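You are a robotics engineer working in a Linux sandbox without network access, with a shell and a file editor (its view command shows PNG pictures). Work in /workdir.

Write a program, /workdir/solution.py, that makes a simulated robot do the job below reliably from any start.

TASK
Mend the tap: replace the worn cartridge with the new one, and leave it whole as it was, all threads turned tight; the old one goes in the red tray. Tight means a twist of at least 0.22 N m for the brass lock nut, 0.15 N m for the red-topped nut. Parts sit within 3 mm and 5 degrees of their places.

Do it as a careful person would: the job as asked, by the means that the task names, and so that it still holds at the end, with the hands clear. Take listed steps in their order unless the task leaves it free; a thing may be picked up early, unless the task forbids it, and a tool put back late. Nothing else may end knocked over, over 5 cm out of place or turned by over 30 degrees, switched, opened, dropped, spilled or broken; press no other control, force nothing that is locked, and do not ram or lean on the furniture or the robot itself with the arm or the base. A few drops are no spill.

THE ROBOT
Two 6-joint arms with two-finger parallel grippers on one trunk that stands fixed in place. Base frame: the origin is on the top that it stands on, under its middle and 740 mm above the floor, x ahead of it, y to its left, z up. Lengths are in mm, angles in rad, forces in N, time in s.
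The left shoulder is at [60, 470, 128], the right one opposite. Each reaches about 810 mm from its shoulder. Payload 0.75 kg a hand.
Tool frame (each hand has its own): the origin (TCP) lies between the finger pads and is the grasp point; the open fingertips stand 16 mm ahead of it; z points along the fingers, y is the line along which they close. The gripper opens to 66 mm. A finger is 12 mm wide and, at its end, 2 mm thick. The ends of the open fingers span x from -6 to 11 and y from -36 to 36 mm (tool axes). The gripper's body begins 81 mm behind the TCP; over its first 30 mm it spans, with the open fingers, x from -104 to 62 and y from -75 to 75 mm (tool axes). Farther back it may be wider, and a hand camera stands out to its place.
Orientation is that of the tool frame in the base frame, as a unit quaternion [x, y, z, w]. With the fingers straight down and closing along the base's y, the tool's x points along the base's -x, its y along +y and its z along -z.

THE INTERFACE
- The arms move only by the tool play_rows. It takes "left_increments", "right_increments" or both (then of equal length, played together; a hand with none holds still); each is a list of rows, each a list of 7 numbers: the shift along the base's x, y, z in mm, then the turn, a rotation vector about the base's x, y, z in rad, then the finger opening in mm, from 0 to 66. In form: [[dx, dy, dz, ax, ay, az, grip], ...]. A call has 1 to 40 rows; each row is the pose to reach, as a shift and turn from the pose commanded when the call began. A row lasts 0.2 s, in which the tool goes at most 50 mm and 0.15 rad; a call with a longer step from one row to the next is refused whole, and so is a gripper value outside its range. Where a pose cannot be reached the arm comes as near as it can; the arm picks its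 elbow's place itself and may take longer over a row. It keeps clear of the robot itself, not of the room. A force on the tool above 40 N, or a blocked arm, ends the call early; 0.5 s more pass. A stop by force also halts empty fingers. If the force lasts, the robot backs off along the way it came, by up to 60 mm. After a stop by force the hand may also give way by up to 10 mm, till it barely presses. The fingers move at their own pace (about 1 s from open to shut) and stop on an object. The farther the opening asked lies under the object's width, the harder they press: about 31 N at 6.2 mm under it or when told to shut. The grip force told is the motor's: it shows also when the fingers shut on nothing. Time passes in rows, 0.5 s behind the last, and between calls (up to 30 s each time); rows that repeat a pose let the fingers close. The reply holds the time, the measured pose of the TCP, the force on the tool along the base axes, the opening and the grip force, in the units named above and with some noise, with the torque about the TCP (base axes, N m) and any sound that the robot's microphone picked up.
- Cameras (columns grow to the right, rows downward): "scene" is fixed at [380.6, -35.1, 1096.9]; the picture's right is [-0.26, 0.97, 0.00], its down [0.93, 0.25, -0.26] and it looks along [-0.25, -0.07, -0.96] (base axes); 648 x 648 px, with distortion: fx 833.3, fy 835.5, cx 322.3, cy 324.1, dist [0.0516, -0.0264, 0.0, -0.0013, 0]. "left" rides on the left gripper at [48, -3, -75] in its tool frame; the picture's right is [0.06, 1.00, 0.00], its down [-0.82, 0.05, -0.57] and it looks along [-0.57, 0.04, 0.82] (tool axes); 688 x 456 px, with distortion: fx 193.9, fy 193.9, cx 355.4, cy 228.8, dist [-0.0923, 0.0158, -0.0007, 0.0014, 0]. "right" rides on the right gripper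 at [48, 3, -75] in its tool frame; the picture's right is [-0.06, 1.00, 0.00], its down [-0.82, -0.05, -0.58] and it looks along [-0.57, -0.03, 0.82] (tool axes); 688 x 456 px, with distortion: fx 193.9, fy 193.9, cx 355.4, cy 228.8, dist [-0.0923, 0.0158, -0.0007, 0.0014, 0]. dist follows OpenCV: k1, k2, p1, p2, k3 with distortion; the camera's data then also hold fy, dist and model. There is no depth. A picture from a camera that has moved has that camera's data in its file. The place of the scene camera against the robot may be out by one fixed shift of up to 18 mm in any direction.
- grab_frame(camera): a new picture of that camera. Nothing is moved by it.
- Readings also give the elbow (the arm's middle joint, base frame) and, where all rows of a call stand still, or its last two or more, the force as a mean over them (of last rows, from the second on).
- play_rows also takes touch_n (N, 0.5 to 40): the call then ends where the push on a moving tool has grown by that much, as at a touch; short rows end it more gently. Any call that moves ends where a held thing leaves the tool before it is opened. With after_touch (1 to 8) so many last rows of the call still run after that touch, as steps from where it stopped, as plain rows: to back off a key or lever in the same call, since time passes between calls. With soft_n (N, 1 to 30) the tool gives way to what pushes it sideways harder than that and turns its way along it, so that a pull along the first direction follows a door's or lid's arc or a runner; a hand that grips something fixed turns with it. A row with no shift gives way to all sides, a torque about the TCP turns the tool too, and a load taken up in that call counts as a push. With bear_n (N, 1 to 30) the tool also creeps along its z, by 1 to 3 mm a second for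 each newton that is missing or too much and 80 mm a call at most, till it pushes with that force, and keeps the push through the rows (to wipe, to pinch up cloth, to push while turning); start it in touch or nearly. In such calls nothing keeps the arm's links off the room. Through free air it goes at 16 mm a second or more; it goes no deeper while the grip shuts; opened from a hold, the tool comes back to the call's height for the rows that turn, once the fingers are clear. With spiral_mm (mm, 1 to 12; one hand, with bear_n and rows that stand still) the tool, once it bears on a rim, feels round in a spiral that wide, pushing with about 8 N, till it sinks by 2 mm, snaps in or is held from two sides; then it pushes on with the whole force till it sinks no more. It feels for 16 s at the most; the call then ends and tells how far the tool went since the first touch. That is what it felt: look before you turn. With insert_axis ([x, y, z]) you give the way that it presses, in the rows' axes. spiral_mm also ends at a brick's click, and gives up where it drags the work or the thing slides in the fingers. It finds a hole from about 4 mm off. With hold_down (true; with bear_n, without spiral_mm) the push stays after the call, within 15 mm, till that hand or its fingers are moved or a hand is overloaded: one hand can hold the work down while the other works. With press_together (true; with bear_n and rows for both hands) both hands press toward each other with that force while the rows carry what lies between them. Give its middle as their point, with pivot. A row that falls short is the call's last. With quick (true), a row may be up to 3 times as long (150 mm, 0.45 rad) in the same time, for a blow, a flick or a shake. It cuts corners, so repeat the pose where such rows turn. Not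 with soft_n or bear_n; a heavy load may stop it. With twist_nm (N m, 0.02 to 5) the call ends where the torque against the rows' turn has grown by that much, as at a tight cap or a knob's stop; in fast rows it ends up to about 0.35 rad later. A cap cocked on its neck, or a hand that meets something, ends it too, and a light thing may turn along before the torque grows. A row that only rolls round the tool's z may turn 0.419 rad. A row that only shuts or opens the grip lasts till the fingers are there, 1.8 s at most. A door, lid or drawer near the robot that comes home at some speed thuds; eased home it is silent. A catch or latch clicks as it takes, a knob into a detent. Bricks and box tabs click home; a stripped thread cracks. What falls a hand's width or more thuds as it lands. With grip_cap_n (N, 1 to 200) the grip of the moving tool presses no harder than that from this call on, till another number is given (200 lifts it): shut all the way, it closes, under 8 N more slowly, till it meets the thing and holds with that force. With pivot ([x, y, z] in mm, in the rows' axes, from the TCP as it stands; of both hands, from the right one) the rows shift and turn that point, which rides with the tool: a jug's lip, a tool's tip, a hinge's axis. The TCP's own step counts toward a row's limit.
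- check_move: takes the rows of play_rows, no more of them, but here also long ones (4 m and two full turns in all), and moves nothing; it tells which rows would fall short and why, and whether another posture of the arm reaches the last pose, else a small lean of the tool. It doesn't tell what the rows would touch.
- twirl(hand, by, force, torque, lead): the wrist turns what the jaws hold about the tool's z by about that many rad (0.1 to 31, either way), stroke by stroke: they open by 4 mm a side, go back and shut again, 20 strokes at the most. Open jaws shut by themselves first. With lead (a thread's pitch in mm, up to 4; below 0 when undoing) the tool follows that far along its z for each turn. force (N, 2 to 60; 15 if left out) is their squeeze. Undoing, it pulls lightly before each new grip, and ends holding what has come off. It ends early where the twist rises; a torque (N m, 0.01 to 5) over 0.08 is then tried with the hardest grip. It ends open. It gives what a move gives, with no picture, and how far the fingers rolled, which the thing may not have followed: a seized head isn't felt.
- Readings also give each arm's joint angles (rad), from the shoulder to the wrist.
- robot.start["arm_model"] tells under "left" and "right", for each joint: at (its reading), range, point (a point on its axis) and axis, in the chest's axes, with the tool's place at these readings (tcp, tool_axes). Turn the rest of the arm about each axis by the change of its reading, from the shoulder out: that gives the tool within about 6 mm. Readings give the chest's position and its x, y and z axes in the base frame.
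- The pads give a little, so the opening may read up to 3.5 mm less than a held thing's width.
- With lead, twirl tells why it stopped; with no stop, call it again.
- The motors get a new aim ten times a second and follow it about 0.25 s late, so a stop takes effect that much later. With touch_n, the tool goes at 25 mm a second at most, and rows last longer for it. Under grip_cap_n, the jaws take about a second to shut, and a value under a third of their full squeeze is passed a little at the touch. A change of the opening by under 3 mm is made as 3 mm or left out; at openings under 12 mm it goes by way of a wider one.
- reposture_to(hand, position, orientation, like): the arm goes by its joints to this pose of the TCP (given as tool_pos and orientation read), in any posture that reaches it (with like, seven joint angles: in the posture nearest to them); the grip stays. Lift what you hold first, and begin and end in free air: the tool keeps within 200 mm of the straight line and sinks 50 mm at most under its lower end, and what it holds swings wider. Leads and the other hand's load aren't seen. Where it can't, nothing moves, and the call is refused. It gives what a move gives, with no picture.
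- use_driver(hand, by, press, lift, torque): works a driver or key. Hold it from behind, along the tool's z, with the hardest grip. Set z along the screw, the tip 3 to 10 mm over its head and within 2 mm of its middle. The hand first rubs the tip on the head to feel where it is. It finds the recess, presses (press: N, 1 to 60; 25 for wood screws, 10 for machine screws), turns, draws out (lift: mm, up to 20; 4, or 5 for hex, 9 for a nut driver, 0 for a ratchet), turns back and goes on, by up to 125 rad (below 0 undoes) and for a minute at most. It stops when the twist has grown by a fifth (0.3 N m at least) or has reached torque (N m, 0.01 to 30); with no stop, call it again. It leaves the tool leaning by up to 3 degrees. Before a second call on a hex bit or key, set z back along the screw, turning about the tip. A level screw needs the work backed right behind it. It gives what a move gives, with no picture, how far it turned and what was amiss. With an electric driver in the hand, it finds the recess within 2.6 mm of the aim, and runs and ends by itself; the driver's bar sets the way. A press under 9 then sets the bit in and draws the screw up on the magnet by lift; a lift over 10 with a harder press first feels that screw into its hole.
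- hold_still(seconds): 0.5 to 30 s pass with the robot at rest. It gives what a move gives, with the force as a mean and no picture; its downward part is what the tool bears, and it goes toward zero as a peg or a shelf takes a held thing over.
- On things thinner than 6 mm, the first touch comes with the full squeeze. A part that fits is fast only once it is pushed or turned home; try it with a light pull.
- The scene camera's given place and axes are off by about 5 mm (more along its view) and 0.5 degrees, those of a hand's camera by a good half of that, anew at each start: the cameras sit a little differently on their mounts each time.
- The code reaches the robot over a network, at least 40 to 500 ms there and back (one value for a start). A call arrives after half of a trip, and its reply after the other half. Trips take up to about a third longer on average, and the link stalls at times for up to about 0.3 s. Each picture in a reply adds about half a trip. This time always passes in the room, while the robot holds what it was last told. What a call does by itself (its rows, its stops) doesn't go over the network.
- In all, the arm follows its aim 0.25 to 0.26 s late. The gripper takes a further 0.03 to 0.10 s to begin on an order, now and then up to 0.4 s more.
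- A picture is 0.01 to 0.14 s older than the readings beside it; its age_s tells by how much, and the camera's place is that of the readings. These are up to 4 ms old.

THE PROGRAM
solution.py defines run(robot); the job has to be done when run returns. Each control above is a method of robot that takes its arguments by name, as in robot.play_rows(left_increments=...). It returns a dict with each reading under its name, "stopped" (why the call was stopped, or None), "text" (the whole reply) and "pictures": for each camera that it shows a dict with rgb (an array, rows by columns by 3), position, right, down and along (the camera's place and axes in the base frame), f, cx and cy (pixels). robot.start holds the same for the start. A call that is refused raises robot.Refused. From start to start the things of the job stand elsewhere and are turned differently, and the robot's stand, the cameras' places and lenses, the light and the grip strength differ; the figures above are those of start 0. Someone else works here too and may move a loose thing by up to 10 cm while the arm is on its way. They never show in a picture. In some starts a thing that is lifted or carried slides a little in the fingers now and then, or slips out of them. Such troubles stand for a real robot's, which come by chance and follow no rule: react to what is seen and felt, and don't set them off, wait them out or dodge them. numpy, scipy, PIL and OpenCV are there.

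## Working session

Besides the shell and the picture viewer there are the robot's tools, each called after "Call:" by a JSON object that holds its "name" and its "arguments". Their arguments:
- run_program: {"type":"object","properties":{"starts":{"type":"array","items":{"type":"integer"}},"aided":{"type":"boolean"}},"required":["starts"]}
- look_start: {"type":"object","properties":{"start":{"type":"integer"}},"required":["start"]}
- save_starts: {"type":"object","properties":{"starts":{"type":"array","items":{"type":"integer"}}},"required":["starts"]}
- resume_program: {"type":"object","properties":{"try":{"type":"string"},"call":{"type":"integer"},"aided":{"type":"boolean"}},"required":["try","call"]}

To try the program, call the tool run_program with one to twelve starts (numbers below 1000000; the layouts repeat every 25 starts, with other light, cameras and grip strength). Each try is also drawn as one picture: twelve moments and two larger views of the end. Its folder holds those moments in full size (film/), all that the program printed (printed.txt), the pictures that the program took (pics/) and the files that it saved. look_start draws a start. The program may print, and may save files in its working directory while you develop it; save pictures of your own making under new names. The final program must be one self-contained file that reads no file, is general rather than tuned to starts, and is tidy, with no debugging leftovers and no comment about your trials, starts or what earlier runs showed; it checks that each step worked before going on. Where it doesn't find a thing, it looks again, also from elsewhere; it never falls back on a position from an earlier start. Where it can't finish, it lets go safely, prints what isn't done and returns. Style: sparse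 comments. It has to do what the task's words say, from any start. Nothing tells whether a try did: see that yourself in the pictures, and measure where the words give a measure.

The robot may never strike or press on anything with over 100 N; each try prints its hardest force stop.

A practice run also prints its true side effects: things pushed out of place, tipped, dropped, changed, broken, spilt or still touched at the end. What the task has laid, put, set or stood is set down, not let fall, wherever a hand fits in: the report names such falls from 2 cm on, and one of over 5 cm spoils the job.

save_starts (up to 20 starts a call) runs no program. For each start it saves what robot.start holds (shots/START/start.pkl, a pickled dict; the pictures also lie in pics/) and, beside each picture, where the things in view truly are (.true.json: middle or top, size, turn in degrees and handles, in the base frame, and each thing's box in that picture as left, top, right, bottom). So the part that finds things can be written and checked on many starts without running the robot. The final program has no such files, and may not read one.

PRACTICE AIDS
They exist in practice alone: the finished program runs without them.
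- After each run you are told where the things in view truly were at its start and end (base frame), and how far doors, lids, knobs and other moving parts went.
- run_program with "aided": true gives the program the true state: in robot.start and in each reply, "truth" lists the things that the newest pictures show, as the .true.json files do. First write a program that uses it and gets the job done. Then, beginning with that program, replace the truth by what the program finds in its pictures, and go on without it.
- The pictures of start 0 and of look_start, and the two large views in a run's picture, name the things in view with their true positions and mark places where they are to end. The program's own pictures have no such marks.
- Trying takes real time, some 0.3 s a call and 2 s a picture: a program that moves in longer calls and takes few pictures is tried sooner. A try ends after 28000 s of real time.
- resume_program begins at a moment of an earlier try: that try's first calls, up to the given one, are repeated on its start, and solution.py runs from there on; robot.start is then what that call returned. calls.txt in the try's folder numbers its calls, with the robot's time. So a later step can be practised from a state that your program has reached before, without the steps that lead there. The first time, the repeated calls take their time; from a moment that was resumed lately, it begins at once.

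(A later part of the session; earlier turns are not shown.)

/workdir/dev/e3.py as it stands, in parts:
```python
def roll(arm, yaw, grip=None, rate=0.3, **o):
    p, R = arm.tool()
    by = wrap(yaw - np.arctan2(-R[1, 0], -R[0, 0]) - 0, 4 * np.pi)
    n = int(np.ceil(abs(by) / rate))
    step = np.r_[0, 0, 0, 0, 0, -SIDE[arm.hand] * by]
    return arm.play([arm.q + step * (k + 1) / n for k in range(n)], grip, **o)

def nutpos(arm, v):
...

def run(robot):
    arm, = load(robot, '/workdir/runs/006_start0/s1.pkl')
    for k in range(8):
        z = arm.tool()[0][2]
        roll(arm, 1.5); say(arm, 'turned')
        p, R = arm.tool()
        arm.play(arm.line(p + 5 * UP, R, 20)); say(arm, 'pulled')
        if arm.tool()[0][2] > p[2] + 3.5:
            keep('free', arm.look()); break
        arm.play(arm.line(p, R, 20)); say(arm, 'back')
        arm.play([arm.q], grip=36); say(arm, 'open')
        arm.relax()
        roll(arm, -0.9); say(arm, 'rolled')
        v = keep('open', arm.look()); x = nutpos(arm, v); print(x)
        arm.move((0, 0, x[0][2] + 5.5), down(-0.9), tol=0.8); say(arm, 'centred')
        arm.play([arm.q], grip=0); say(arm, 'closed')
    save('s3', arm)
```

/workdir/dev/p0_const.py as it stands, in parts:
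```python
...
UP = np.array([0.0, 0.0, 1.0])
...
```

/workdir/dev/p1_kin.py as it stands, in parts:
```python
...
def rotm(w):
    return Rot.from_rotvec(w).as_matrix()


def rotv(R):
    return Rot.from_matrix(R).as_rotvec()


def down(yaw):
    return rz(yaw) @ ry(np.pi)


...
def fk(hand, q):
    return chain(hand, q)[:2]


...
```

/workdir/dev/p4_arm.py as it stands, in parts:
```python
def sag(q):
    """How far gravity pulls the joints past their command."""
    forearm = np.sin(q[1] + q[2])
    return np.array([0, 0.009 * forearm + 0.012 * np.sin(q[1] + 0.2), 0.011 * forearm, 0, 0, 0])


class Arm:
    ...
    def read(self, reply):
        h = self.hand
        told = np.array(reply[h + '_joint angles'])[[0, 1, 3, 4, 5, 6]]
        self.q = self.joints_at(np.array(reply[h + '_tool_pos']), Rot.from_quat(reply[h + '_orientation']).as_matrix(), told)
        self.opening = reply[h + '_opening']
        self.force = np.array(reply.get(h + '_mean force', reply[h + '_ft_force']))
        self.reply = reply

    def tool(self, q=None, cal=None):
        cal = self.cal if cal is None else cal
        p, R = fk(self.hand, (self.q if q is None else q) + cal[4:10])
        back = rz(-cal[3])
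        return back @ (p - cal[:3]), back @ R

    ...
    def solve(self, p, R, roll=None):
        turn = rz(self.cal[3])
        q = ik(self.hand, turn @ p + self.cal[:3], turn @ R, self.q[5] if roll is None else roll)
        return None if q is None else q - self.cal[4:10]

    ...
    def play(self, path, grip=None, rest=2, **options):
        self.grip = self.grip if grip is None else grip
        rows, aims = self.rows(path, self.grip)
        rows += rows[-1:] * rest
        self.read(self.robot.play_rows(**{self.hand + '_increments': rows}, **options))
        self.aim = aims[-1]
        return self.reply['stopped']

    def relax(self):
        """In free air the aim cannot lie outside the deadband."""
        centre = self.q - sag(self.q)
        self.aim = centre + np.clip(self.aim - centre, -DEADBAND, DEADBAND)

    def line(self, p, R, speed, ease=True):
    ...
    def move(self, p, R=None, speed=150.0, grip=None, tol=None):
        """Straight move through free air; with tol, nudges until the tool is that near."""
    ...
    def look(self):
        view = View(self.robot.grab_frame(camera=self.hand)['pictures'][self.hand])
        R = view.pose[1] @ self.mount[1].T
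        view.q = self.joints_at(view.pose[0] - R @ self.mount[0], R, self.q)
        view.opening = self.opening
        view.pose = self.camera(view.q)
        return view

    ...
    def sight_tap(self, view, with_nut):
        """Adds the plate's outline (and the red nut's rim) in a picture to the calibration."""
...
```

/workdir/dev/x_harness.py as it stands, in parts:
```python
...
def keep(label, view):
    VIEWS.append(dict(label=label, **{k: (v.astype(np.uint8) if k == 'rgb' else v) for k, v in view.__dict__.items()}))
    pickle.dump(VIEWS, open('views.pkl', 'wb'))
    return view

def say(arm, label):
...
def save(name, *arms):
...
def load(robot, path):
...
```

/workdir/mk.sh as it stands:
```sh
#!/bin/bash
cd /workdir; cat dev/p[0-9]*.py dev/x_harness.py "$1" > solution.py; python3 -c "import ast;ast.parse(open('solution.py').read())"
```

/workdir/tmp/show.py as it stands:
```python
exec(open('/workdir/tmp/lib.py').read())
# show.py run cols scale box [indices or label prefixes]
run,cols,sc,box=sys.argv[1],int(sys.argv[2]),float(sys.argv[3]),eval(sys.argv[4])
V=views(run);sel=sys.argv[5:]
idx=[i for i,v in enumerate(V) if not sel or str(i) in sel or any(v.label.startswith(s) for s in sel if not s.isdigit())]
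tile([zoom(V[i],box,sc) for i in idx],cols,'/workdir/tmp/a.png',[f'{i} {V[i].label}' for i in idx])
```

Call:
{"name": "resume_program", "arguments": {"try": "006_start0", "call": 65, "aided": true}}

```text
start 0: the program ran to its end; ended at 228 s after 101 calls; force stops 0; side effects: tap top is still touched; picture: runs/008_start0/film.png
truly, at the start (base frame, mm): new cartridge middle [116.0, -299.0, 44.0], turned 72.0 degrees; cross handle middle [115.0, -50.0, 138.0], turned 90.0 degrees; gold dome cover middle [115.0, -50.0, 99.0], turned 90.0 degrees; red-topped nut top [-135.0, -50.0, 0.0], turned 90.0 degrees; scrap tray top [112.0, 124.0, 4.0], turned 96.0 degrees
truly, at the end (base frame, mm): new cartridge middle [116.0, -299.0, 44.0], turned 72.0 degrees; cross handle middle [115.0, -50.0, 138.0], turned 90.0 degrees; gold dome cover middle [115.0, -50.0, 99.0], turned 90.0 degrees; red-topped nut top [-135.0, -50.0, 0.0], turned 90.0 degrees; scrap tray top [112.0, 124.0, 4.0], turned 96.0 degrees; red tray middle [112.0, 124.0, 15.0], turned 96.0 degrees; tap leaflet middle [-222.0, -188.0, 133.0], turned 94.0 degrees
open=23.8 gf=31.1 F=[-0.03  2.49  0.07] M=[0.12, -0.01, -0.12] dev=[-2. -2. -2. -6.  3. -4.] 
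#146 t=200.4 pulled         p=[  0.1   -0.2  172.46] tilt=[-0.37 -0.04] yaw=86.1 open=23.8 gf=30.4 F=[ -1.06  -8.57 -15.15] M=[0.35, -0.25, 0.01] dev=[ -1. -17. -15.  -2.   8.   3.] 
#147 t=201.6 back           p=[  0.2   -0.3  172.35] tilt=[-0.36  0.29] yaw=86.1 open=23.8 gf=31.1 F=[ 1.17 12.26  2.23] M=[-0.15, -0.16, 0.08] dev=[ -1. -11.   9.  -3.  -3.  12.] 
#148 t=203.6 open           p=[  0.21  -1.2  172.44] tilt=[-0.36  0.12] yaw=86.1 open=35.7 gf=0.1 F=[0.85 8.07 0.09] M=[0.12, -0.02, -0.02] dev=[-1. -9.  7. -1. -4.  6.] 
#149 t=206.4 rolled         p=[  1.42  -1.5  173.08] tilt=[0.01 0.27] yaw=-51.4 open=35.7 gf=0.1 F=[1.45 6.69 0.  ] M=[0.11, 0.06, 0.1] dev=[-1. -6.  5.  5.  1.  9.] 
(array([  0.4 ,   0.44, 167.95]), np.int64(27))
#156 t=213.6 centred        p=[ -0.1   -0.13 173.54] tilt=[-0.24  0.  ] yaw=-51.6 open=35.7 gf=0.1 F=[ 0.6 11.4  0.8] M=[0.14, -0.12, -0.13] dev=[ -3. -10.   8.  -1.   1.  -4.] 
#157 t=215.1 closed         p=[  0.3   -0.52 173.53] tilt=[-0.19  0.1 ] yaw=-51.6 open=23.8 gf=31.1 F=[ 0.77 13.32  2.05] M=[-0.19, -0.04, -0.14] dev=[-3. -7.  4. -1.  4. -4.] 
#158 t=217.9 turned         p=[  0.2   -0.03 173.94] tilt=[-0.2   0.27] yaw=85.8 open=23.8 gf=31.1 F=[-0.44  7.94  0.53] M=[0.03, -0.03, -0.15] dev=[-3. -7.  5. -1.  3. -8.] 
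#159 t=219.3 pulled         p=[  0.1   -0.03 173.93] tilt=[-0.2   0.27] yaw=85.8 open=23.8 gf=31.1 F=[ -1.49  -6.46 -15.95] M=[0.37, -0.05, -0.05] dev=[ -3. -12. -22.  -1.  18.  -6.] 
#160 t=220.5 back           p=[  0.2   -0.03 173.94] tilt=[-0.2   0.27] yaw=85.8 open=23.8 gf=31.4 F=[-0.71  1.07 -5.32] M=[0.05, 0.01, -0.08] dev=[ -3. -10.  -8.  -1.   1.  -6.] 
#161 t=221.9 open           p=[  0.7   -0.92 174.31] tilt=[-0.13  0.03] yaw=85.8 open=35.7 gf=0.0 F=[-0.44  1.17 -4.96] M=[0.14, 0.06, -0.11] dev=[ -2. -10.  -7.   1.  -4.  -5.] 
#162 t=224.4 rolled         p=[  1.28  -0.14 177.52] tilt=[-0.15  0.47] yaw=-51.6 open=35.7 gf=0.0 F=[ 0.49  6.37 -0.44] M=[-0.11, 0.1, 0.13] dev=[-1. -6. -1. -0. -3.  7.] 
(array([  0.44,   0.22, 168.33]), np.int64(28))
#165 t=226.9 centred        p=[  0.1   -0.65 174.1 ] tilt=[ 0.06 -0.16] yaw=-51.8 open=35.7 gf=0.0 F=[1.2 0.1 3.9] M=[-0.13, 0.1, 0.1] dev=[ 5. 10.  8.  0. -2.  2.] 
#166 t=228.3 closed         p=[  0.21  -0.17 173.76] tilt=[ 0.37 -0.05] yaw=-51.8 open=23.2 gf=30.8 F=[ 1.04 -0.76  2.26] M=[-0.07, 0.19, 0.09] dev=[ 3. 10.  7.  5.  2. -1.] 
SAVED s3 at call 166
```

```bash
cd /workdir; grep -v -E "back|open  " runs/008_start0/printed.txt | cut -c1-170
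```

```text
#66 t=89.9 turned         p=[  0.41  -0.6  172.64] tilt=[-0.28  0.2 ] yaw=85.9 open=23.8 gf=31.5 F=[-1.15 -0.28 -0.07] M=[0.17, -0.14, -0.17] dev=[-0. -7.  8. -6. -1. -1.
#67 t=91.3 pulled         p=[  0.29  -0.59 172.77] tilt=[-0.46 -0.28] yaw=85.8 open=23.8 gf=31.1 F=[ -1.85 -10.55 -17.57] M=[0.29, -0.29, -0.09] dev=[  1. -18. -13.  -3. 
#70 t=96.5 rolled         p=[  0.51  -2.59 173.64] tilt=[-0.48 -0.76] yaw=-51.3 open=36.0 gf=0.0 F=[ 0.58 -2.01 -3.14] M=[-0.06, 0.07, 0.07] dev=[ 5. -9.  8.  5. -8. 10.]
(array([  0.28,   0.28, 165.62]), np.int64(27))
#80 t=107.4 centred        p=[ -0.28  -0.74 172.1 ] tilt=[-0.04  0.15] yaw=-51.6 open=36.0 gf=0.1 F=[ 0.9 -8.  -1. ] M=[-0.05, -0.05, 0.09] dev=[ 5. 10. -8.  0.  2.  5.] 
#81 t=108.8 closed         p=[  0.31  -0.43 171.79] tilt=[ 0.12 -0.05] yaw=-51.6 open=23.2 gf=30.1 F=[-0.2  -8.88 -0.69] M=[0.11, -0.23, 0.09] dev=[ 5.  6. -4.  3. -2.  4
#82 t=111.5 turned         p=[  0.21  -0.05 172.07] tilt=[ 0.35 -0.16] yaw=85.7 open=23.2 gf=30.8 F=[ 0.83 -7.6   0.26] M=[0.18, 0.31, -0.19] dev=[  3.   4.   0.   5.  -5
#83 t=112.9 pulled         p=[  0.1    0.05 172.09] tilt=[ 0.33 -0.81] yaw=85.8 open=23.2 gf=30.6 F=[  0.03 -12.36 -14.38] M=[0.28, 0.11, 0.05] dev=[  2. -20. -11.   2.  
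#86 t=117.9 rolled         p=[ -0.5    0.05 172.31] tilt=[ 0.07 -0.41] yaw=-51.6 open=36.2 gf=0.0 F=[-0.06  3.39 -0.54] M=[0.07, -0.04, 0.16] dev=[ -5. -11.  10.  -4.  -5
(array([  0.41,   0.53, 166.14]), np.int64(27))
#91 t=122.7 centred        p=[ -0.19  -0.42 172.04] tilt=[-0.29  0.15] yaw=-51.5 open=36.2 gf=0.2 F=[ 0.  -7.7 -1. ] M=[-0.1, 0.06, -0.08] dev=[ 6. 10. -8. -1.  1.  6.] 
#92 t=124.1 closed         p=[  0.3   -0.1  171.55] tilt=[-0.24  0.  ] yaw=-51.5 open=23.8 gf=30.8 F=[-0.22 -8.66 -0.33] M=[0.28, 0.01, 0.1] dev=[ 6.  7. -5.  0. -2.  6.]
#93 t=126.7 turned         p=[  0.21  -0.33 171.91] tilt=[0.04 0.02] yaw=86.0 open=23.8 gf=30.8 F=[-0.12 -5.21  2.11] M=[0.04, -0.28, -0.15] dev=[ 3.  8. -6.  5. -1. -8.]
#94 t=128.1 pulled         p=[  0.11  -0.33 171.91] tilt=[ 0.03 -0.13] yaw=86.5 open=23.8 gf=30.6 F=[  0.89  -2.35 -14.35] M=[0.25, 0.03, 0.05] dev=[  3. -14. -20.   1.  
#97 t=133.2 rolled         p=[ -0.29   1.37 170.32] tilt=[-0.    1.03] yaw=-51.1 open=35.7 gf=0.0 F=[ 1.48  6.09 -0.18] M=[0.1, 0.05, 0.14] dev=[ 2. -4. -5. -1.  7. 13.] 
(array([  0.67,  -0.07, 166.32]), np.int64(27))
#102 t=138.1 centred        p=[ -0.29  -0.34 172.31] tilt=[0.01 0.  ] yaw=-51.5 open=35.7 gf=0.2 F=[ 2.3 12.2  1.7] M=[-0.01, 0.05, 0.11] dev=[ 5. -9.  8. -1.  1.  6.] 
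#103 t=139.4 closed         p=[  0.11  -0.24 172.3 ] tilt=[0.06 0.11] yaw=-51.5 open=23.5 gf=30.7 F=[ 2.42 12.04  1.07] M=[-0.1, 0.01, 0.08] dev=[ 5. -8.  6. -0.  3.  6.]
#104 t=142.0 turned         p=[  0.21  -0.64 172.59] tilt=[0.12 0.1 ] yaw=85.9 open=23.2 gf=30.9 F=[ 0.31  0.88 -0.61] M=[0.17, 0.14, -0.17] dev=[ 5. -6.  5.  1.  1. -7.]
#105 t=143.4 pulled         p=[  0.11  -0.54 172.7 ] tilt=[ 0.11 -0.23] yaw=86.0 open=23.2 gf=31.1 F=[ -0.84  -9.67 -15.37] M=[0.34, 0.02, -0.05] dev=[  5. -16. -16.   1.
#108 t=148.3 rolled         p=[  1.41  -2.2  173.39] tilt=[ 0.03 -0.76] yaw=-51.6 open=36.2 gf=0.0 F=[ 0.   -1.03 -2.38] M=[0.14, 0.08, 0.12] dev=[ -2. -11.  11.   1. -10
(array([  0.51,   0.39, 166.66]), np.int64(27))
#117 t=158.0 centred        p=[  0.3    0.37 172.61] tilt=[0.06 0.1 ] yaw=-51.6 open=36.2 gf=0.1 F=[0.9 0.7 2.6] M=[0.06, 0.06, 0.03] dev=[ 6. 10.  8. -0. -1.  5.] 
#118 t=159.4 closed         p=[  0.3   -0.23 172.61] tilt=[0.01 0.  ] yaw=-51.6 open=23.8 gf=31.1 F=[ 0.66 -1.34  1.42] M=[0.12, -0.04, 0.06] dev=[ 6. 11.  7. -1. -3.  6.
#119 t=162.2 turned         p=[  0.3   -0.24 172.9 ] tilt=[ 0.11 -0.22] yaw=86.1 open=23.8 gf=31.5 F=[ 0.11 -0.07  3.98] M=[0.05, 0.03, -0.17] dev=[ 5.  8. 11.  1. -7. -4
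#120 t=163.6 pulled         p=[  0.19  -0.23 173.02] tilt=[ 0.01 -0.62] yaw=86.2 open=23.8 gf=31.1 F=[ -0.3   -8.48 -21.26] M=[0.34, -0.2, -0.13] dev=[  5. -17. -15.   0.
#123 t=169.5 rolled         p=[  0.43  -3.95 173.44] tilt=[ 0.24 -1.64] yaw=-51.6 open=35.7 gf=0.0 F=[ 0.55 -3.89 -3.88] M=[0.03, 0.06, 0.15] dev=[  4.  -9.   8.   4. -11
(array([  0.6 ,   0.35, 167.08]), np.int64(27))
#132 t=179.1 centred        p=[  0.39   0.07 173.22] tilt=[-0.04 -0.1 ] yaw=-51.5 open=35.7 gf=0.0 F=[ 0.2 -2.2 -5.9] M=[0.13, 0.03, -0.14] dev=[ -4. -10.  -4.   1.  -2. 
#133 t=180.4 closed         p=[ -0.31   0.45 173.53] tilt=[-0.09  0.05] yaw=-51.3 open=23.5 gf=30.5 F=[-1.32  2.51 -1.58] M=[-0.08, -0.15, -0.11] dev=[-6. -9. -4. -0.  0.
#134 t=183.0 turned         p=[  0.3   -1.22 174.04] tilt=[-0.3  -0.29] yaw=85.7 open=23.2 gf=30.6 F=[-1.86 -4.59 -1.5 ] M=[0.15, 0.02, -0.11] dev=[-2. -8. -4. -4. -7. -7
#135 t=184.5 pulled         p=[  0.29  -1.12 174.05] tilt=[-0.31 -0.61] yaw=85.8 open=23.2 gf=31.1 F=[ -1.43 -10.01 -13.8 ] M=[0.31, 0.02, -0.08] dev=[ -2. -16. -16.  -1.
#138 t=189.9 rolled         p=[ -0.12   0.09 173.68] tilt=[-0.49 -0.25] yaw=-51.3 open=36.2 gf=0.1 F=[ 0.84 10.19  1.74] M=[-0.11, 0.14, 0.12] dev=[ -2. -10.   7.  -3.   
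(array([  1.01,   0.06, 167.1 ]), np.int64(27))
#143 t=194.8 centred        p=[ -0.1    0.18 171.93] tilt=[-0.09 -0.2 ] yaw=-51.4 open=36.2 gf=0.0 F=[-0.9  6.6 -0.6] M=[0.12, -0.05, -0.08] dev=[ -5. -10.   8.  -1.  -2.
#144 t=196.4 closed         p=[  0.01   0.06 171.9 ] tilt=[0.11 0.21] yaw=-51.4 open=23.8 gf=30.7 F=[-0.04  8.81  0.57] M=[-0.29, 0.09, -0.18] dev=[-6. -5.  0.  2.  8. -3
#145 t=199.0 turned         p=[  0.21  -0.31 172.34] tilt=[-0.28  0.36] yaw=85.8 open=23.8 gf=31.1 F=[-0.03  2.49  0.07] M=[0.12, -0.01, -0.12] dev=[-2. -2. -2. -6.  3. -
#146 t=200.4 pulled         p=[  0.1   -0.2  172.46] tilt=[-0.37 -0.04] yaw=86.1 open=23.8 gf=30.4 F=[ -1.06  -8.57 -15.15] M=[0.35, -0.25, 0.01] dev=[ -1. -17. -15.  -2.
#149 t=206.4 rolled         p=[  1.42  -1.5  173.08] tilt=[0.01 0.27] yaw=-51.4 open=35.7 gf=0.1 F=[1.45 6.69 0.  ] M=[0.11, 0.06, 0.1] dev=[-1. -6.  5.  5.  1.  9.] 
(array([  0.4 ,   0.44, 167.95]), np.int64(27))
#156 t=213.6 centred        p=[ -0.1   -0.13 173.54] tilt=[-0.24  0.  ] yaw=-51.6 open=35.7 gf=0.1 F=[ 0.6 11.4  0.8] M=[0.14, -0.12, -0.13] dev=[ -3. -10.   8.  -1.   1.
#157 t=215.1 closed         p=[  0.3   -0.52 173.53] tilt=[-0.19  0.1 ] yaw=-51.6 open=23.8 gf=31.1 F=[ 0.77 13.32  2.05] M=[-0.19, -0.04, -0.14] dev=[-3. -7.  4. -1.  4.
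#158 t=217.9 turned         p=[  0.2   -0.03 173.94] tilt=[-0.2   0.27] yaw=85.8 open=23.8 gf=31.1 F=[-0.44  7.94  0.53] M=[0.03, -0.03, -0.15] dev=[-3. -7.  5. -1.  3. -
#159 t=219.3 pulled         p=[  0.1   -0.03 173.93] tilt=[-0.2   0.27] yaw=85.8 open=23.8 gf=31.1 F=[ -1.49  -6.46 -15.95] M=[0.37, -0.05, -0.05] dev=[ -3. -12. -22.  -1
#162 t=224.4 rolled         p=[  1.28  -0.14 177.52] tilt=[-0.15  0.47] yaw=-51.6 open=35.7 gf=0.0 F=[ 0.49  6.37 -0.44] M=[-0.11, 0.1, 0.13] dev=[-1. -6. -1. -0. -3.  7.
(array([  0.44,   0.22, 168.33]), np.int64(28))
#165 t=226.9 centred        p=[  0.1   -0.65 174.1 ] tilt=[ 0.06 -0.16] yaw=-51.8 open=35.7 gf=0.0 F=[1.2 0.1 3.9] M=[-0.13, 0.1, 0.1] dev=[ 5. 10.  8.  0. -2.  2.] 
#166 t=228.3 closed         p=[  0.21  -0.17 173.76] tilt=[ 0.37 -0.05] yaw=-51.8 open=23.2 gf=30.8 F=[ 1.04 -0.76  2.26] M=[-0.07, 0.19, 0.09] dev=[ 3. 10.  7.  5.  2. -
SAVED s3 at call 166
```

```bash
cd /workdir; python3 - <<'EOF'
s=open('dev/e3.py').read()
i=s.index('def run(robot)')
open('dev/x_common.py','w').write(s[:i])
open('dev/e3.py','w').write('''
def run(robot):
    arm, = load(robot, '/workdir/runs/008_start0/s3.pkl')
    for k in range(14):
        roll(arm, 1.5, rate=0.4); say(arm, 'turned')
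        p, R = arm.tool()
        arm.play(arm.line(p + 5 * UP, R, 20)); say(arm, 'pulled')
        if arm.tool()[0][2] > p[2] + 3.0:
            keep('free', arm.look()); break
        arm.play(arm.line(p, R, 20))
        arm.play([arm.q], grip=36)
        arm.relax()
        roll(arm, -0.9, rate=0.4)
        v = keep('open', arm.look()); x = nutpos(arm, v); print(x)
        arm.move((0, 0, x[0][2] + 5.5), down(-0.9), tol=1.2)
        arm.play([arm.q], grip=0); say(arm, 'closed')
    save('s3', arm)
''')
EOF
sed -i 's#dev/x_harness.py "#dev/x_harness.py dev/x_common.py "#' mk.sh; ./mk.sh dev/e3.py
```

```text
(no output)
```

Call:
{"name": "resume_program", "arguments": {"try": "008_start0", "call": 166, "aided": true}}

```text
start 0: the program ran to its end; ended at 232 s after 3 calls; force stops 0; side effects: tap top is still touched; picture: runs/009_start0/film.png
truly, at the start (base frame, mm): new cartridge middle [116.0, -299.0, 44.0], turned 72.0 degrees; cross handle middle [115.0, -50.0, 138.0], turned 90.0 degrees; gold dome cover middle [115.0, -50.0, 99.0], turned 90.0 degrees; red-topped nut top [-135.0, -50.0, 0.0], turned 90.0 degrees; scrap tray top [112.0, 124.0, 4.0], turned 96.0 degrees
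truly, at the end (base frame, mm): new cartridge middle [116.0, -299.0, 44.0], turned 72.0 degrees; cross handle middle [115.0, -50.0, 138.0], turned 90.0 degrees; gold dome cover middle [115.0, -50.0, 99.0], turned 90.0 degrees; red-topped nut top [-135.0, -50.0, 0.0], turned 90.0 degrees; scrap tray top [112.0, 124.0, 4.0], turned 96.0 degrees; red tray middle [112.0, 124.0, 15.0], turned 96.0 degrees; tap leaflet middle [-222.0, -188.0, 133.0], turned 94.0 degrees
#167 t=230.7 turned         p=[  0.51  -0.56 173.86] tilt=[ 0.35 -0.15] yaw=86.1 open=23.2 gf=31.5 F=[-0.21 -4.22  1.96] M=[0.2, -0.07, -0.14] dev=[ 4. 10.  7.  1. -1. -2.] 
#168 t=232.1 pulled         p=[  0.08   0.07 179.17] tilt=[ 0.35 -0.15] yaw=86.2 open=23.2 gf=31.1 F=[-0.37 -2.57 -4.6 ] M=[0.07, 0.04, -0.14] dev=[  3. -12.  -4.   1.  -0.  -2.] 
SAVED s3 at call 169
```

```bash
cd /workdir; cat >> dev/x_common.py <<'EOF'

def yaw_of(arm):
    R = arm.tool()[1]
    return np.arctan2(-R[1, 0], -R[0, 0])

def lower(arm, goal, R, step=2.0, lag=2.5, speed=15):
    """Down in small steps until the tool stays behind."""
    p = arm.tool()[0]
    z = p[2]
    base = arm.aim.copy()
    while z > goal[2]:
        z -= step
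        q = arm.solve(np.r_[goal[:2], z], R)
        arm.play([q], rest=1); say(arm, 'lower %.1f' % z)
        if arm.tool()[0][2] - z > lag: return True
    return False

def park(arm, xy, z, yaw, grip):
    R = down(yaw)
    p = arm.tool()[0]
    arm.move(np.r_[xy, p[2]], R)
    arm.move(np.r_[xy, z + 40], R)
    v = arm.look(); print(arm.sight_tap(v, False), arm.cal[:3], np.degrees(arm.cal[3:10])); keep('spot', v)
    arm.move(np.r_[xy, z + 7], R); say(arm, 'hover')
    lower(arm, np.r_[xy, z - 12], R)
    keep('down', arm.look())
    arm.play([arm.q], grip=grip); say(arm, 'released')
    arm.move(np.r_[xy, z + 60], R)
    keep('left', arm.look())
    arm.move(np.r_[xy, 200], R)
EOF
cat > dev/e4.py <<'EOF'

def run(robot):
    arm, = load(robot, '/workdir/runs/009_start0/s3.pkl')
    arm.move((0, 0, 210), down(0.8)); say(arm, 'lifted')
    keep('lifted', arm.look())
    park(arm, (130, -110), 19.1, 0.0, 40)
    arm.move((0, 0, 200), down(0)); keep('top', arm.look())
    arm.move((-30, 0, 185), down(0)); keep('top', arm.look())
    arm.move((0, 0, 185), down(np.pi / 4), grip=48, tol=1)
    save('s0', arm)
    arm.move((0, 0, 152), down(np.pi / 4), tol=1); say(arm, 'at handle')
    keep('at handle', arm.look())
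    arm.play([arm.q], grip=0); say(arm, 'closed')
    keep('closed', arm.look())
    p, R = arm.tool()
    for dz in (4, 8, 14, 20, 30, 45, 60):
        arm.play(arm.line(np.r_[0, 0, p[2] + dz], R, 20)); say(arm, 'pull %d' % dz)
    keep('lifted', arm.look())
    save('s1', arm)
EOF
./mk.sh dev/e4.py
```

```text
(no output)
```

Call:
{"name": "resume_program", "arguments": {"try": "009_start0", "call": 169, "aided": true}}

```text
start 0: the program ran to its end; ended at 280 s after 35 calls; force stops 0; side effects: tap head is still touched; picture: runs/010_start0/film.png
truly, at the start (base frame, mm): new cartridge middle [116.0, -299.0, 44.0], turned 72.0 degrees; cross handle middle [115.0, -50.0, 138.0], turned 90.0 degrees; gold dome cover middle [115.0, -50.0, 99.0], turned 90.0 degrees; red-topped nut top [-135.0, -50.0, 0.0], turned 90.0 degrees; scrap tray top [112.0, 124.0, 4.0], turned 96.0 degrees
truly, at the end (base frame, mm): new cartridge middle [116.0, -299.0, 44.0], turned 72.0 degrees; cross handle middle [114.0, -50.0, 196.0], turned 90.0 degrees; brass lock nut middle [115.0, -50.0, 95.0], turned 90.0 degrees; gold dome cover middle [115.0, -50.0, 99.0], turned 90.0 degrees; red-topped nut top [-135.0, -50.0, 0.0], turned 90.0 degrees; worn cartridge middle [115.0, -50.0, 120.0], turned 90.0 degrees; scrap tray top [112.0, 124.0, 4.0], turned 96.0 degrees; red tray middle [112.0, 124.0, 15.0], turned 96.0 degrees; tap leaflet middle [-222.0, -188.0, 133.0], turned 94.0 degrees
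29.3  -111.49   20.97] tilt=[-0.16 -0.45] yaw=0.1 open=23.2 gf=30.5 F=[-3.2 -6.5  0.6] M=[0.04, -0.01, 0.09] dev=[  5.   6. -10.   1.  -4.   6.] 
#177 t=244.5 lower 20.7     p=[ 129.93 -110.19   19.99] tilt=[-0.04 -0.11] yaw=-0.0 open=23.2 gf=31.5 F=[-2.1 -3.6  1.7] M=[-0.05, 0.12, 0.04] dev=[-6.  8. -8.  2. -1.  5.] 
#178 t=245.4 lower 18.7     p=[ 129.94 -110.29   19.4 ] tilt=[-0.04 -0.11] yaw=-0.2 open=23.2 gf=30.7 F=[0.8 3.3 8.1] M=[-0.05, 0.04, -0.09] dev=[-5. 11.  9.  2. -6. -9.] 
#179 t=246.4 lower 16.7     p=[ 130.05 -110.28   19.3 ] tilt=[-0.04 -0.11] yaw=-0.2 open=23.2 gf=30.9 F=[-0.8 -0.3 14.4] M=[-0.12, 0.04, -0.09] dev=[ -5.  15.  11.   2. -12.  -9.] 
#181 t=247.7 released       p=[ 129.97 -116.43   19.02] tilt=[-0.38 -1.14] yaw=-0.3 open=38.6 gf=0.0 F=[-2.06 -6.2  15.72] M=[0.29, 0.01, -0.06] dev=[  1.  14.   1.   6. -17.  -4.] 
SAVED s0 at call 190
#193 t=264.3 at handle      p=[  0.45   0.32 151.21] tilt=[ 0.17 -0.09] yaw=44.9 open=48.4 gf=0.1 F=[-0.7  0.1 -3.8] M=[-0.12, -0.08, -0.08] dev=[ -6. -10.  -7.   1.  -1.   3.] 
#195 t=266.0 closed         p=[  1.24   0.73 151.91] tilt=[0.24 0.06] yaw=44.8 open=33.1 gf=31.3 F=[-0.13 -1.33 -1.12] M=[0.15, 0.05, 0.1] dev=[-4. -9. -6.  2. -1.  2.] 
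#197 t=267.6 pull 4         p=[  0.73   0.89 152.99] tilt=[ 0.38 -0.01] yaw=44.7 open=33.1 gf=30.8 F=[ 1.47  0.02 -0.68] M=[0.11, 0.05, 0.1] dev=[  6. -15. -10.   4.   8.   4.] 
#198 t=269.1 pull 8         p=[  0.51   1.04 157.09] tilt=[ 0.38 -0.  ] yaw=44.9 open=33.1 gf=30.9 F=[ 0.17 -0.3  -6.76] M=[0.11, 0.02, -0.12] dev=[  5. -16.  -9.   4.   8.  -4.] 
#199 t=270.9 pull 14        p=[  0.67   1.29 163.7 ] tilt=[ 0.31 -0.15] yaw=45.0 open=33.1 gf=31.1 F=[ 1.36 -2.89 -6.47] M=[0.12, 0.1, 0.12] dev=[  6. -18.  -4.   3.   2.  10.] 
#200 t=272.7 pull 20        p=[  0.45   1.11 169.78] tilt=[ 0.41 -0.11] yaw=44.9 open=33.1 gf=31.0 F=[ 0.57  0.39 -5.82] M=[0.15, -0.02, 0.05] dev=[  5. -17.  -6.   5.   3.   7.] 
#201 t=274.8 pull 30        p=[  1.21   0.75 179.5 ] tilt=[ 0.19 -0.19] yaw=44.6 open=33.1 gf=30.9 F=[-0.1  -0.6  -6.37] M=[0.15, 0.06, 0.06] dev=[ -3. -17.  -6.   1.   2.   6.] 
#202 t=277.2 pull 45        p=[  0.28   0.67 194.48] tilt=[ 0.23 -0.3 ] yaw=44.7 open=33.1 gf=30.4 F=[ 1.07 -0.9  -6.33] M=[0.09, -0.02, 0.07] dev=[  6. -17.  -6.   1.   0.   5.] 
#203 t=279.6 pull 60        p=[ -0.35   0.89 209.89] tilt=[ 0.18 -0.19] yaw=45.2 open=33.1 gf=31.0 F=[ 0.33 -1.94 -6.39] M=[0.08, 0.03, -0.09] dev=[  5. -16.  -6.   1.   1.   0.] 
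SAVED s1 at call 204
```

```bash
cd /workdir; cut -c1-180 runs/010_start0/printed.txt; python3 tmp/show.py 010_start0 3 1.8 220,30,480,270
```

```text
#170 t=235.0 lifted         p=[  0.2    0.7  209.13] tilt=[-0.11 -0.04] yaw=46.0 open=23.2 gf=31.5 F=[-0.65 -1.56 -5.72] M=[0.16, 0.02, 0.11] dev=[ -4. -10.  -6.  -1.   2.   6.] 
[0] [107.37 -49.46   0.44] [-0.75 -0.   -0.97  0.35  2.13  0.1  -0.11]
#175 t=242.5 hover          p=[ 130.78 -113.16   24.75] tilt=[-0.17 -0.33] yaw=-0.2 open=23.2 gf=31.1 F=[1.33 1.54 3.38] M=[-0.09, 0.1, -0.16] dev=[ 6. 10.  2. -1. -1. -4.] 
#176 t=243.5 lower 22.7     p=[ 129.3  -111.49   20.97] tilt=[-0.16 -0.45] yaw=0.1 open=23.2 gf=30.5 F=[-3.2 -6.5  0.6] M=[0.04, -0.01, 0.09] dev=[  5.   6. -10.   1.  -4.   6.] 
#177 t=244.5 lower 20.7     p=[ 129.93 -110.19   19.99] tilt=[-0.04 -0.11] yaw=-0.0 open=23.2 gf=31.5 F=[-2.1 -3.6  1.7] M=[-0.05, 0.12, 0.04] dev=[-6.  8. -8.  2. -1.  5.] 
#178 t=245.4 lower 18.7     p=[ 129.94 -110.29   19.4 ] tilt=[-0.04 -0.11] yaw=-0.2 open=23.2 gf=30.7 F=[0.8 3.3 8.1] M=[-0.05, 0.04, -0.09] dev=[-5. 11.  9.  2. -6. -9.] 
#179 t=246.4 lower 16.7     p=[ 130.05 -110.28   19.3 ] tilt=[-0.04 -0.11] yaw=-0.2 open=23.2 gf=30.9 F=[-0.8 -0.3 14.4] M=[-0.12, 0.04, -0.09] dev=[ -5.  15.  11.   2. -12.  -9.] 
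#181 t=247.7 released       p=[ 129.97 -116.43   19.02] tilt=[-0.38 -1.14] yaw=-0.3 open=38.6 gf=0.0 F=[-2.06 -6.2  15.72] M=[0.29, 0.01, -0.06] dev=[  1.  14.   1.   6. -17.  -4.]
SAVED s0 at call 190
#193 t=264.3 at handle      p=[  0.45   0.32 151.21] tilt=[ 0.17 -0.09] yaw=44.9 open=48.4 gf=0.1 F=[-0.7  0.1 -3.8] M=[-0.12, -0.08, -0.08] dev=[ -6. -10.  -7.   1.  -1.   3.] 
#195 t=266.0 closed         p=[  1.24   0.73 151.91] tilt=[0.24 0.06] yaw=44.8 open=33.1 gf=31.3 F=[-0.13 -1.33 -1.12] M=[0.15, 0.05, 0.1] dev=[-4. -9. -6.  2. -1.  2.] 
#197 t=267.6 pull 4         p=[  0.73   0.89 152.99] tilt=[ 0.38 -0.01] yaw=44.7 open=33.1 gf=30.8 F=[ 1.47  0.02 -0.68] M=[0.11, 0.05, 0.1] dev=[  6. -15. -10.   4.   8.   4.] 
#198 t=269.1 pull 8         p=[  0.51   1.04 157.09] tilt=[ 0.38 -0.  ] yaw=44.9 open=33.1 gf=30.9 F=[ 0.17 -0.3  -6.76] M=[0.11, 0.02, -0.12] dev=[  5. -16.  -9.   4.   8.  -4.] 
#199 t=270.9 pull 14        p=[  0.67   1.29 163.7 ] tilt=[ 0.31 -0.15] yaw=45.0 open=33.1 gf=31.1 F=[ 1.36 -2.89 -6.47] M=[0.12, 0.1, 0.12] dev=[  6. -18.  -4.   3.   2.  10.] 
#200 t=272.7 pull 20        p=[  0.45   1.11 169.78] tilt=[ 0.41 -0.11] yaw=44.9 open=33.1 gf=31.0 F=[ 0.57  0.39 -5.82] M=[0.15, -0.02, 0.05] dev=[  5. -17.  -6.   5.   3.   7.] 
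#201 t=274.8 pull 30        p=[  1.21   0.75 179.5 ] tilt=[ 0.19 -0.19] yaw=44.6 open=33.1 gf=30.9 F=[-0.1  -0.6  -6.37] M=[0.15, 0.06, 0.06] dev=[ -3. -17.  -6.   1.   2.   6.] 
#202 t=277.2 pull 45        p=[  0.28   0.67 194.48] tilt=[ 0.23 -0.3 ] yaw=44.7 open=33.1 gf=30.4 F=[ 1.07 -0.9  -6.33] M=[0.09, -0.02, 0.07] dev=[  6. -17.  -6.   1.   0.   5.] 
#203 t=279.6 pull 60        p=[ -0.35   0.89 209.89] tilt=[ 0.18 -0.19] yaw=45.2 open=33.1 gf=31.0 F=[ 0.33 -1.94 -6.39] M=[0.08, 0.03, -0.09] dev=[  5. -16.  -6.   1.   1.   0.] 
SAVED s1 at call 204
```

View /workdir/tmp/a.png

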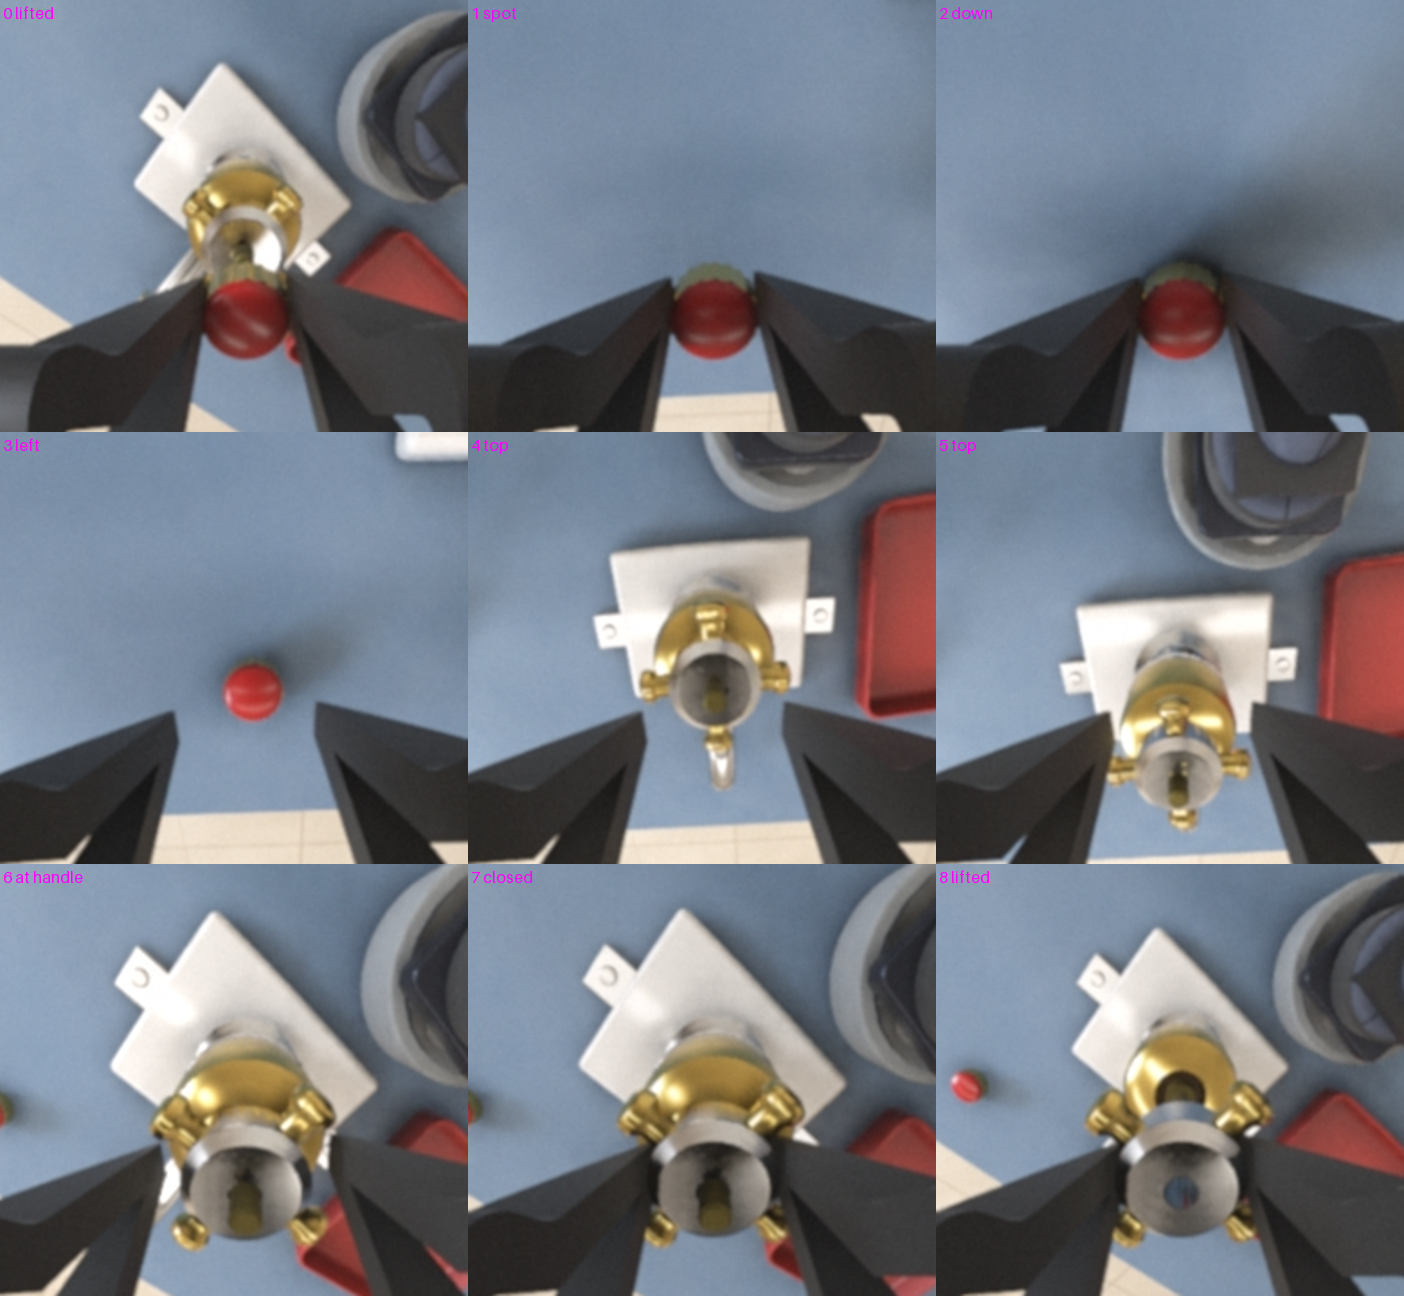

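```bash
cd /workdir; python3 - <<'EOF'
s=open('dev/x_common.py').read()
s=s.replace("""    arm.play([arm.q], grip=grip); say(arm, 'released')
""","""    neutral(arm); say(arm, 'neutral')
    arm.play([arm.q], grip=grip); say(arm, 'released')
""").replace("""    v = arm.look(); print(arm.sight_tap(v, False), arm.cal[:3], np.degrees(arm.cal[3:10])); keep('spot', v)
""","")
s+='''
def neutral(arm, grip=None):
    p0, R0 = fk(arm.hand, arm.aim)
    arm.aim = arm.q - sag(arm.q)
    p, R = fk(arm.hand, arm.aim)
    row = [float(v) for v in (*(p - p0), *rotv(R @ R0.T), arm.grip)]
    arm.read(arm.robot.play_rows(**{arm.hand + '_increments': [row, row]}))

def inspect(arm, label, z):
    for p, R in [((10, 0, z), down(0)), ((-25, 0, z - 10), down(0)), ((0, -25, z - 10), down(1.57)), ((0, -60, z - 30), rotm([0.6, 0, 0]) @ down(1.57)), ((0, 0, z + 10), down(0.8))]:
        arm.move(p, R); keep(label, arm.look())
'''
open('dev/x_common.py','w').write(s)
EOF
cat > dev/e5.py <<'EOF'

def run(robot):
    arm, = load(robot, '/workdir/runs/010_start0/s1.pkl')
    park(arm, (130, -190), 27.9, np.pi / 4, 50)
    arm.move((0, 0, 200), down(0), grip=66)
    inspect(arm, 'dome', 195)
    arm.move((0, 0, 170), down(0), tol=1)
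    save('s0', arm)
    arm.move((0, 0, 125), down(0), tol=0.8, speed=60); say(arm, 'above dome')
    keep('above dome', arm.look())
    arm.move((0, 0, 108), down(0), speed=30); say(arm, 'at dome')
    keep('at dome', arm.look())
    arm.play([arm.q], grip=0); say(arm, 'closed')
    keep('closed', arm.look())
    p, R = arm.tool()
    for dz in (4, 8, 14, 20, 30, 45, 60, 100):
        arm.play(arm.line(np.r_[0, 0, p[2] + dz], R, 30)); say(arm, 'pull %d' % dz)
    keep('lifted', arm.look())
    save('s1', arm)
EOF
./mk.sh dev/e5.py
```

```text
(no output)
```

Call:
{"name": "resume_program", "arguments": {"try": "010_start0", "call": 204, "aided": true}}

```text
start 0: the program ran to its end; ended at 347 s after 46 calls; force stops 0; side effects: tap cover is still touched; picture: runs/011_start0/film.png
truly, at the start (base frame, mm): new cartridge middle [116.0, -299.0, 44.0], turned 72.0 degrees; cross handle middle [115.0, -50.0, 138.0], turned 90.0 degrees; gold dome cover middle [115.0, -50.0, 99.0], turned 90.0 degrees; red-topped nut top [-135.0, -50.0, 0.0], turned 90.0 degrees; scrap tray top [112.0, 124.0, 4.0], turned 96.0 degrees
truly, at the end (base frame, mm): new cartridge middle [116.0, -299.0, 44.0], turned 72.0 degrees; cross handle middle [238.0, -244.0, 14.0], turned 90.0 degrees; brass lock nut middle [115.0, -50.0, 95.0], turned 90.0 degrees; gold dome cover middle [117.0, -52.0, 196.0], turned 90.0 degrees; red-topped nut top [-135.0, -50.0, 0.0], turned 90.0 degrees; scrap tray top [112.0, 124.0, 4.0], turned 96.0 degrees; red tray middle [112.0, 124.0, 15.0], turned 96.0 degrees; tap leaflet middle [-222.0, -188.0, 133.0], turned 94.0 degrees
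3.7     p=[ 130.47 -189.01   28.02] tilt=[0.26 0.26] yaw=45.1 open=33.1 gf=31.5 F=[ 0.9  1.9 18.7] M=[-0.11, 0.11, 0.06] dev=[ -7.  21.  13.   2. -11.   6.] 
#213 t=292.2 neutral        p=[ 130.36 -189.01   28.12] tilt=[0.26 0.26] yaw=45.2 open=33.1 gf=31.3 F=[3.4 5.2 0.3] M=[-0.06, -0.03, -0.15] dev=[-0.  0. -0. -0. -0.  2.] 
#214 t=294.0 released       p=[ 130.26 -189.3    28.13] tilt=[0.15 0.22] yaw=45.2 open=50.2 gf=0.1 F=[-1.7  -0.95 -0.16] M=[0.08, -0.11, -0.02] dev=[ 1.  0.  0. -1. -2.  4.] 
SAVED s0 at call 233
#236 t=328.2 above dome     p=[  0.1    0.41 124.38] tilt=[-0.04 -0.29] yaw=0.2 open=66.1 gf=0.0 F=[ 1.7  7.6 -0.5] M=[-0.08, -0.01, 0.11] dev=[  6. -10.   8.  -1.  -2.   6.] 
#238 t=330.3 at dome        p=[  0.04   0.16 108.48] tilt=[ 0.11 -0.07] yaw=0.1 open=66.1 gf=0.1 F=[0.43 1.77 3.66] M=[-0.1, -0.02, 0.05] dev=[ 5.  9.  8.  1. -2.  6.] 
#240 t=331.8 closed         p=[ -0.06   0.66 108.39] tilt=[0.11 0.04] yaw=0.1 open=56.0 gf=30.8 F=[0.44 2.25 5.12] M=[-0.23, -0.06, 0.03] dev=[4. 9. 8. 1. 1. 6.] 
#242 t=333.3 pull 4         p=[ -0.08   0.5  112.16] tilt=[0.21 0.27] yaw=0.1 open=56.0 gf=31.2 F=[ 0.87  2.46 -4.3 ] M=[0.01, 0.0, 0.05] dev=[  3.  -9. -10.   2.   7.   4.] 
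       ['heard: pop']
#243 t=334.7 pull 8         p=[ -0.18  -0.82 114.54] tilt=[0.21 0.16] yaw=0.1 open=56.0 gf=30.6 F=[-1.11  1.07 -5.61] M=[0.09, -0.04, -0.12] dev=[ -6.  -8. -18.   3.  11.  -7.] 
#244 t=336.2 pull 14        p=[  0.56  -0.57 120.73] tilt=[0.2  0.16] yaw=0.1 open=56.0 gf=31.0 F=[-1.12  0.26 -5.52] M=[0.04, -0.02, -0.09] dev=[ -5.  -8. -16.   3.  10.  -4.] 
#245 t=337.8 pull 20        p=[ -0.36  -1.43 124.83] tilt=[0.08 0.05] yaw=0.2 open=56.0 gf=31.2 F=[ 0.75 -0.47 -5.99] M=[0.07, -0.09, 0.13] dev=[  5.  -8. -23.   1.  15.   8.] 
#246 t=339.6 pull 30        p=[ -0.32  -1.64 135.2 ] tilt=[0.17 0.16] yaw=-0.1 open=56.0 gf=31.2 F=[ 0.27 -0.39 -6.08] M=[0.12, 0.01, 0.13] dev=[  4.  -6. -25.  -0.  16.   2.] 
#247 t=341.6 pull 45        p=[ -0.42  -1.68 149.9 ] tilt=[ 0.04 -0.06] yaw=-0.0 open=56.0 gf=30.9 F=[-1.25 -0.89 -5.97] M=[0.08, -0.09, -0.11] dev=[ -6.  -8. -23.   0.  12.  -7.] 
#248 t=343.6 pull 60        p=[  1.97  -0.18 166.61] tilt=[ 0.02 -0.05] yaw=0.1 open=56.0 gf=31.2 F=[-0.99 -0.77 -5.85] M=[0.13, -0.1, -0.16] dev=[ -0. -12. -11.  -2.   5.  -0.] 
#249 t=347.0 pull 100       p=[  0.37  -1.32 205.39] tilt=[-0.12 -0.06] yaw=-0.2 open=56.0 gf=30.9 F=[ 0.66 -0.86 -6.15] M=[0.11, 0.02, 0.14] dev=[  8.  -7. -22.  -5.  11.   4.] 
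SAVED s1 at call 250
```

```bash
cd /workdir; head -c 2000 runs/011_start0/printed.txt | cut -c1-180; python3 tmp/show.py 011_start0 4 1.5 220,30,480,290
```

```text
#207 t=287.2 hover          p=[ 129.52 -192.83   31.68] tilt=[-0.3 -0.2] yaw=45.0 open=33.1 gf=30.4 F=[1.46 0.99 2.5 ] M=[-0.1, 0.07, -0.17] dev=[ 5.  6. -1. -1.  1.  2.] 
#208 t=288.2 lower 29.7     p=[ 128.72 -191.21   28.88] tilt=[-0.1  -0.38] yaw=45.5 open=33.1 gf=31.2 F=[-2.  -4.7  1.2] M=[-0.04, 0.13, 0.07] dev=[  3.   9. -11.   2.  -5.  10.] 
#209 t=289.2 lower 27.7     p=[ 129.84 -189.6    28.12] tilt=[ 0.02 -0.08] yaw=45.3 open=33.1 gf=31.0 F=[-1.7 -2.2  4.4] M=[-0.14, 0.0, 0.13] dev=[-8. 10. -6.  3. -4.  9.] 
#210 t=290.1 lower 25.7     p=[ 130.37 -189.01   28.02] tilt=[0.26 0.26] yaw=45.3 open=33.1 gf=30.7 F=[ 0.  -0.4 11.9] M=[0.05, 0.01, 0.1] dev=[-7. 17. 10.  2. -4.  9.] 
#211 t=291.1 lower 23.7     p=[ 130.47 -189.01   28.02] tilt=[0.26 0.26] yaw=45.1 open=33.1 gf=31.5 F=[ 0.9  1.9 18.7] M=[-0.11, 0.11, 0.06] dev=[ -7.  21.  13.   2. -11.   6.] 
#213 t=292.2 neutral        p=[ 130.36 -189.01   28.12] tilt=[0.26 0.26] yaw=45.2 open=33.1 gf=31.3 F=[3.4 5.2 0.3] M=[-0.06, -0.03, -0.15] dev=[-0.  0. -0. -0. -0.  2.] 
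#214 t=294.0 released       p=[ 130.26 -189.3    28.13] tilt=[0.15 0.22] yaw=45.2 open=50.2 gf=0.1 F=[-1.7  -0.95 -0.16] M=[0.08, -0.11, -0.02] dev=[ 1.  0.  0. -1. -2.  4.] 
SAVED s0 at call 233
#236 t=328.2 above dome     p=[  0.1    0.41 124.38] tilt=[-0.04 -0.29] yaw=0.2 open=66.1 gf=0.0 F=[ 1.7  7.6 -0.5] M=[-0.08, -0.01, 0.11] dev=[  6. -10.   8.  -1.  -2.   6.] 
#238 t=330.3 at dome        p=[  0.04   0.16 108.48] tilt=[ 0.11 -0.07] yaw=0.1 open=66.1 gf=0.1 F=[0.43 1.77 3.66] M=[-0.1, -0.02, 0.05] dev=[ 5.  9.  8.  1. -2.  6.] 
#240 t=331.8 closed         p=[ -0.06   0.66 108.39] tilt=[0.11 0.04] yaw=0.1 open=56.0 gf=30.8 F=[0.44 2.25 5.12] M=[-0.23, -0.06, 0.03] dev=[4. 9. 8. 1. 1. 6.] 
#242 t=333.3 pull 4         p=[ -0.08   0.5  112.16] tilt=[0.21 0.27] yaw=0.1 open=56.0 gf=31.2 F=[ 0.87  2.46 -4.3 ] M=[0.01, 0.0, 0.05] dev=[  3.  -9. -10.   2.   7.   4.] 
       ['heard: pop']
#243 t=334.7 pull 8         p=[ -0.18  -0.82 114.54] ti
```

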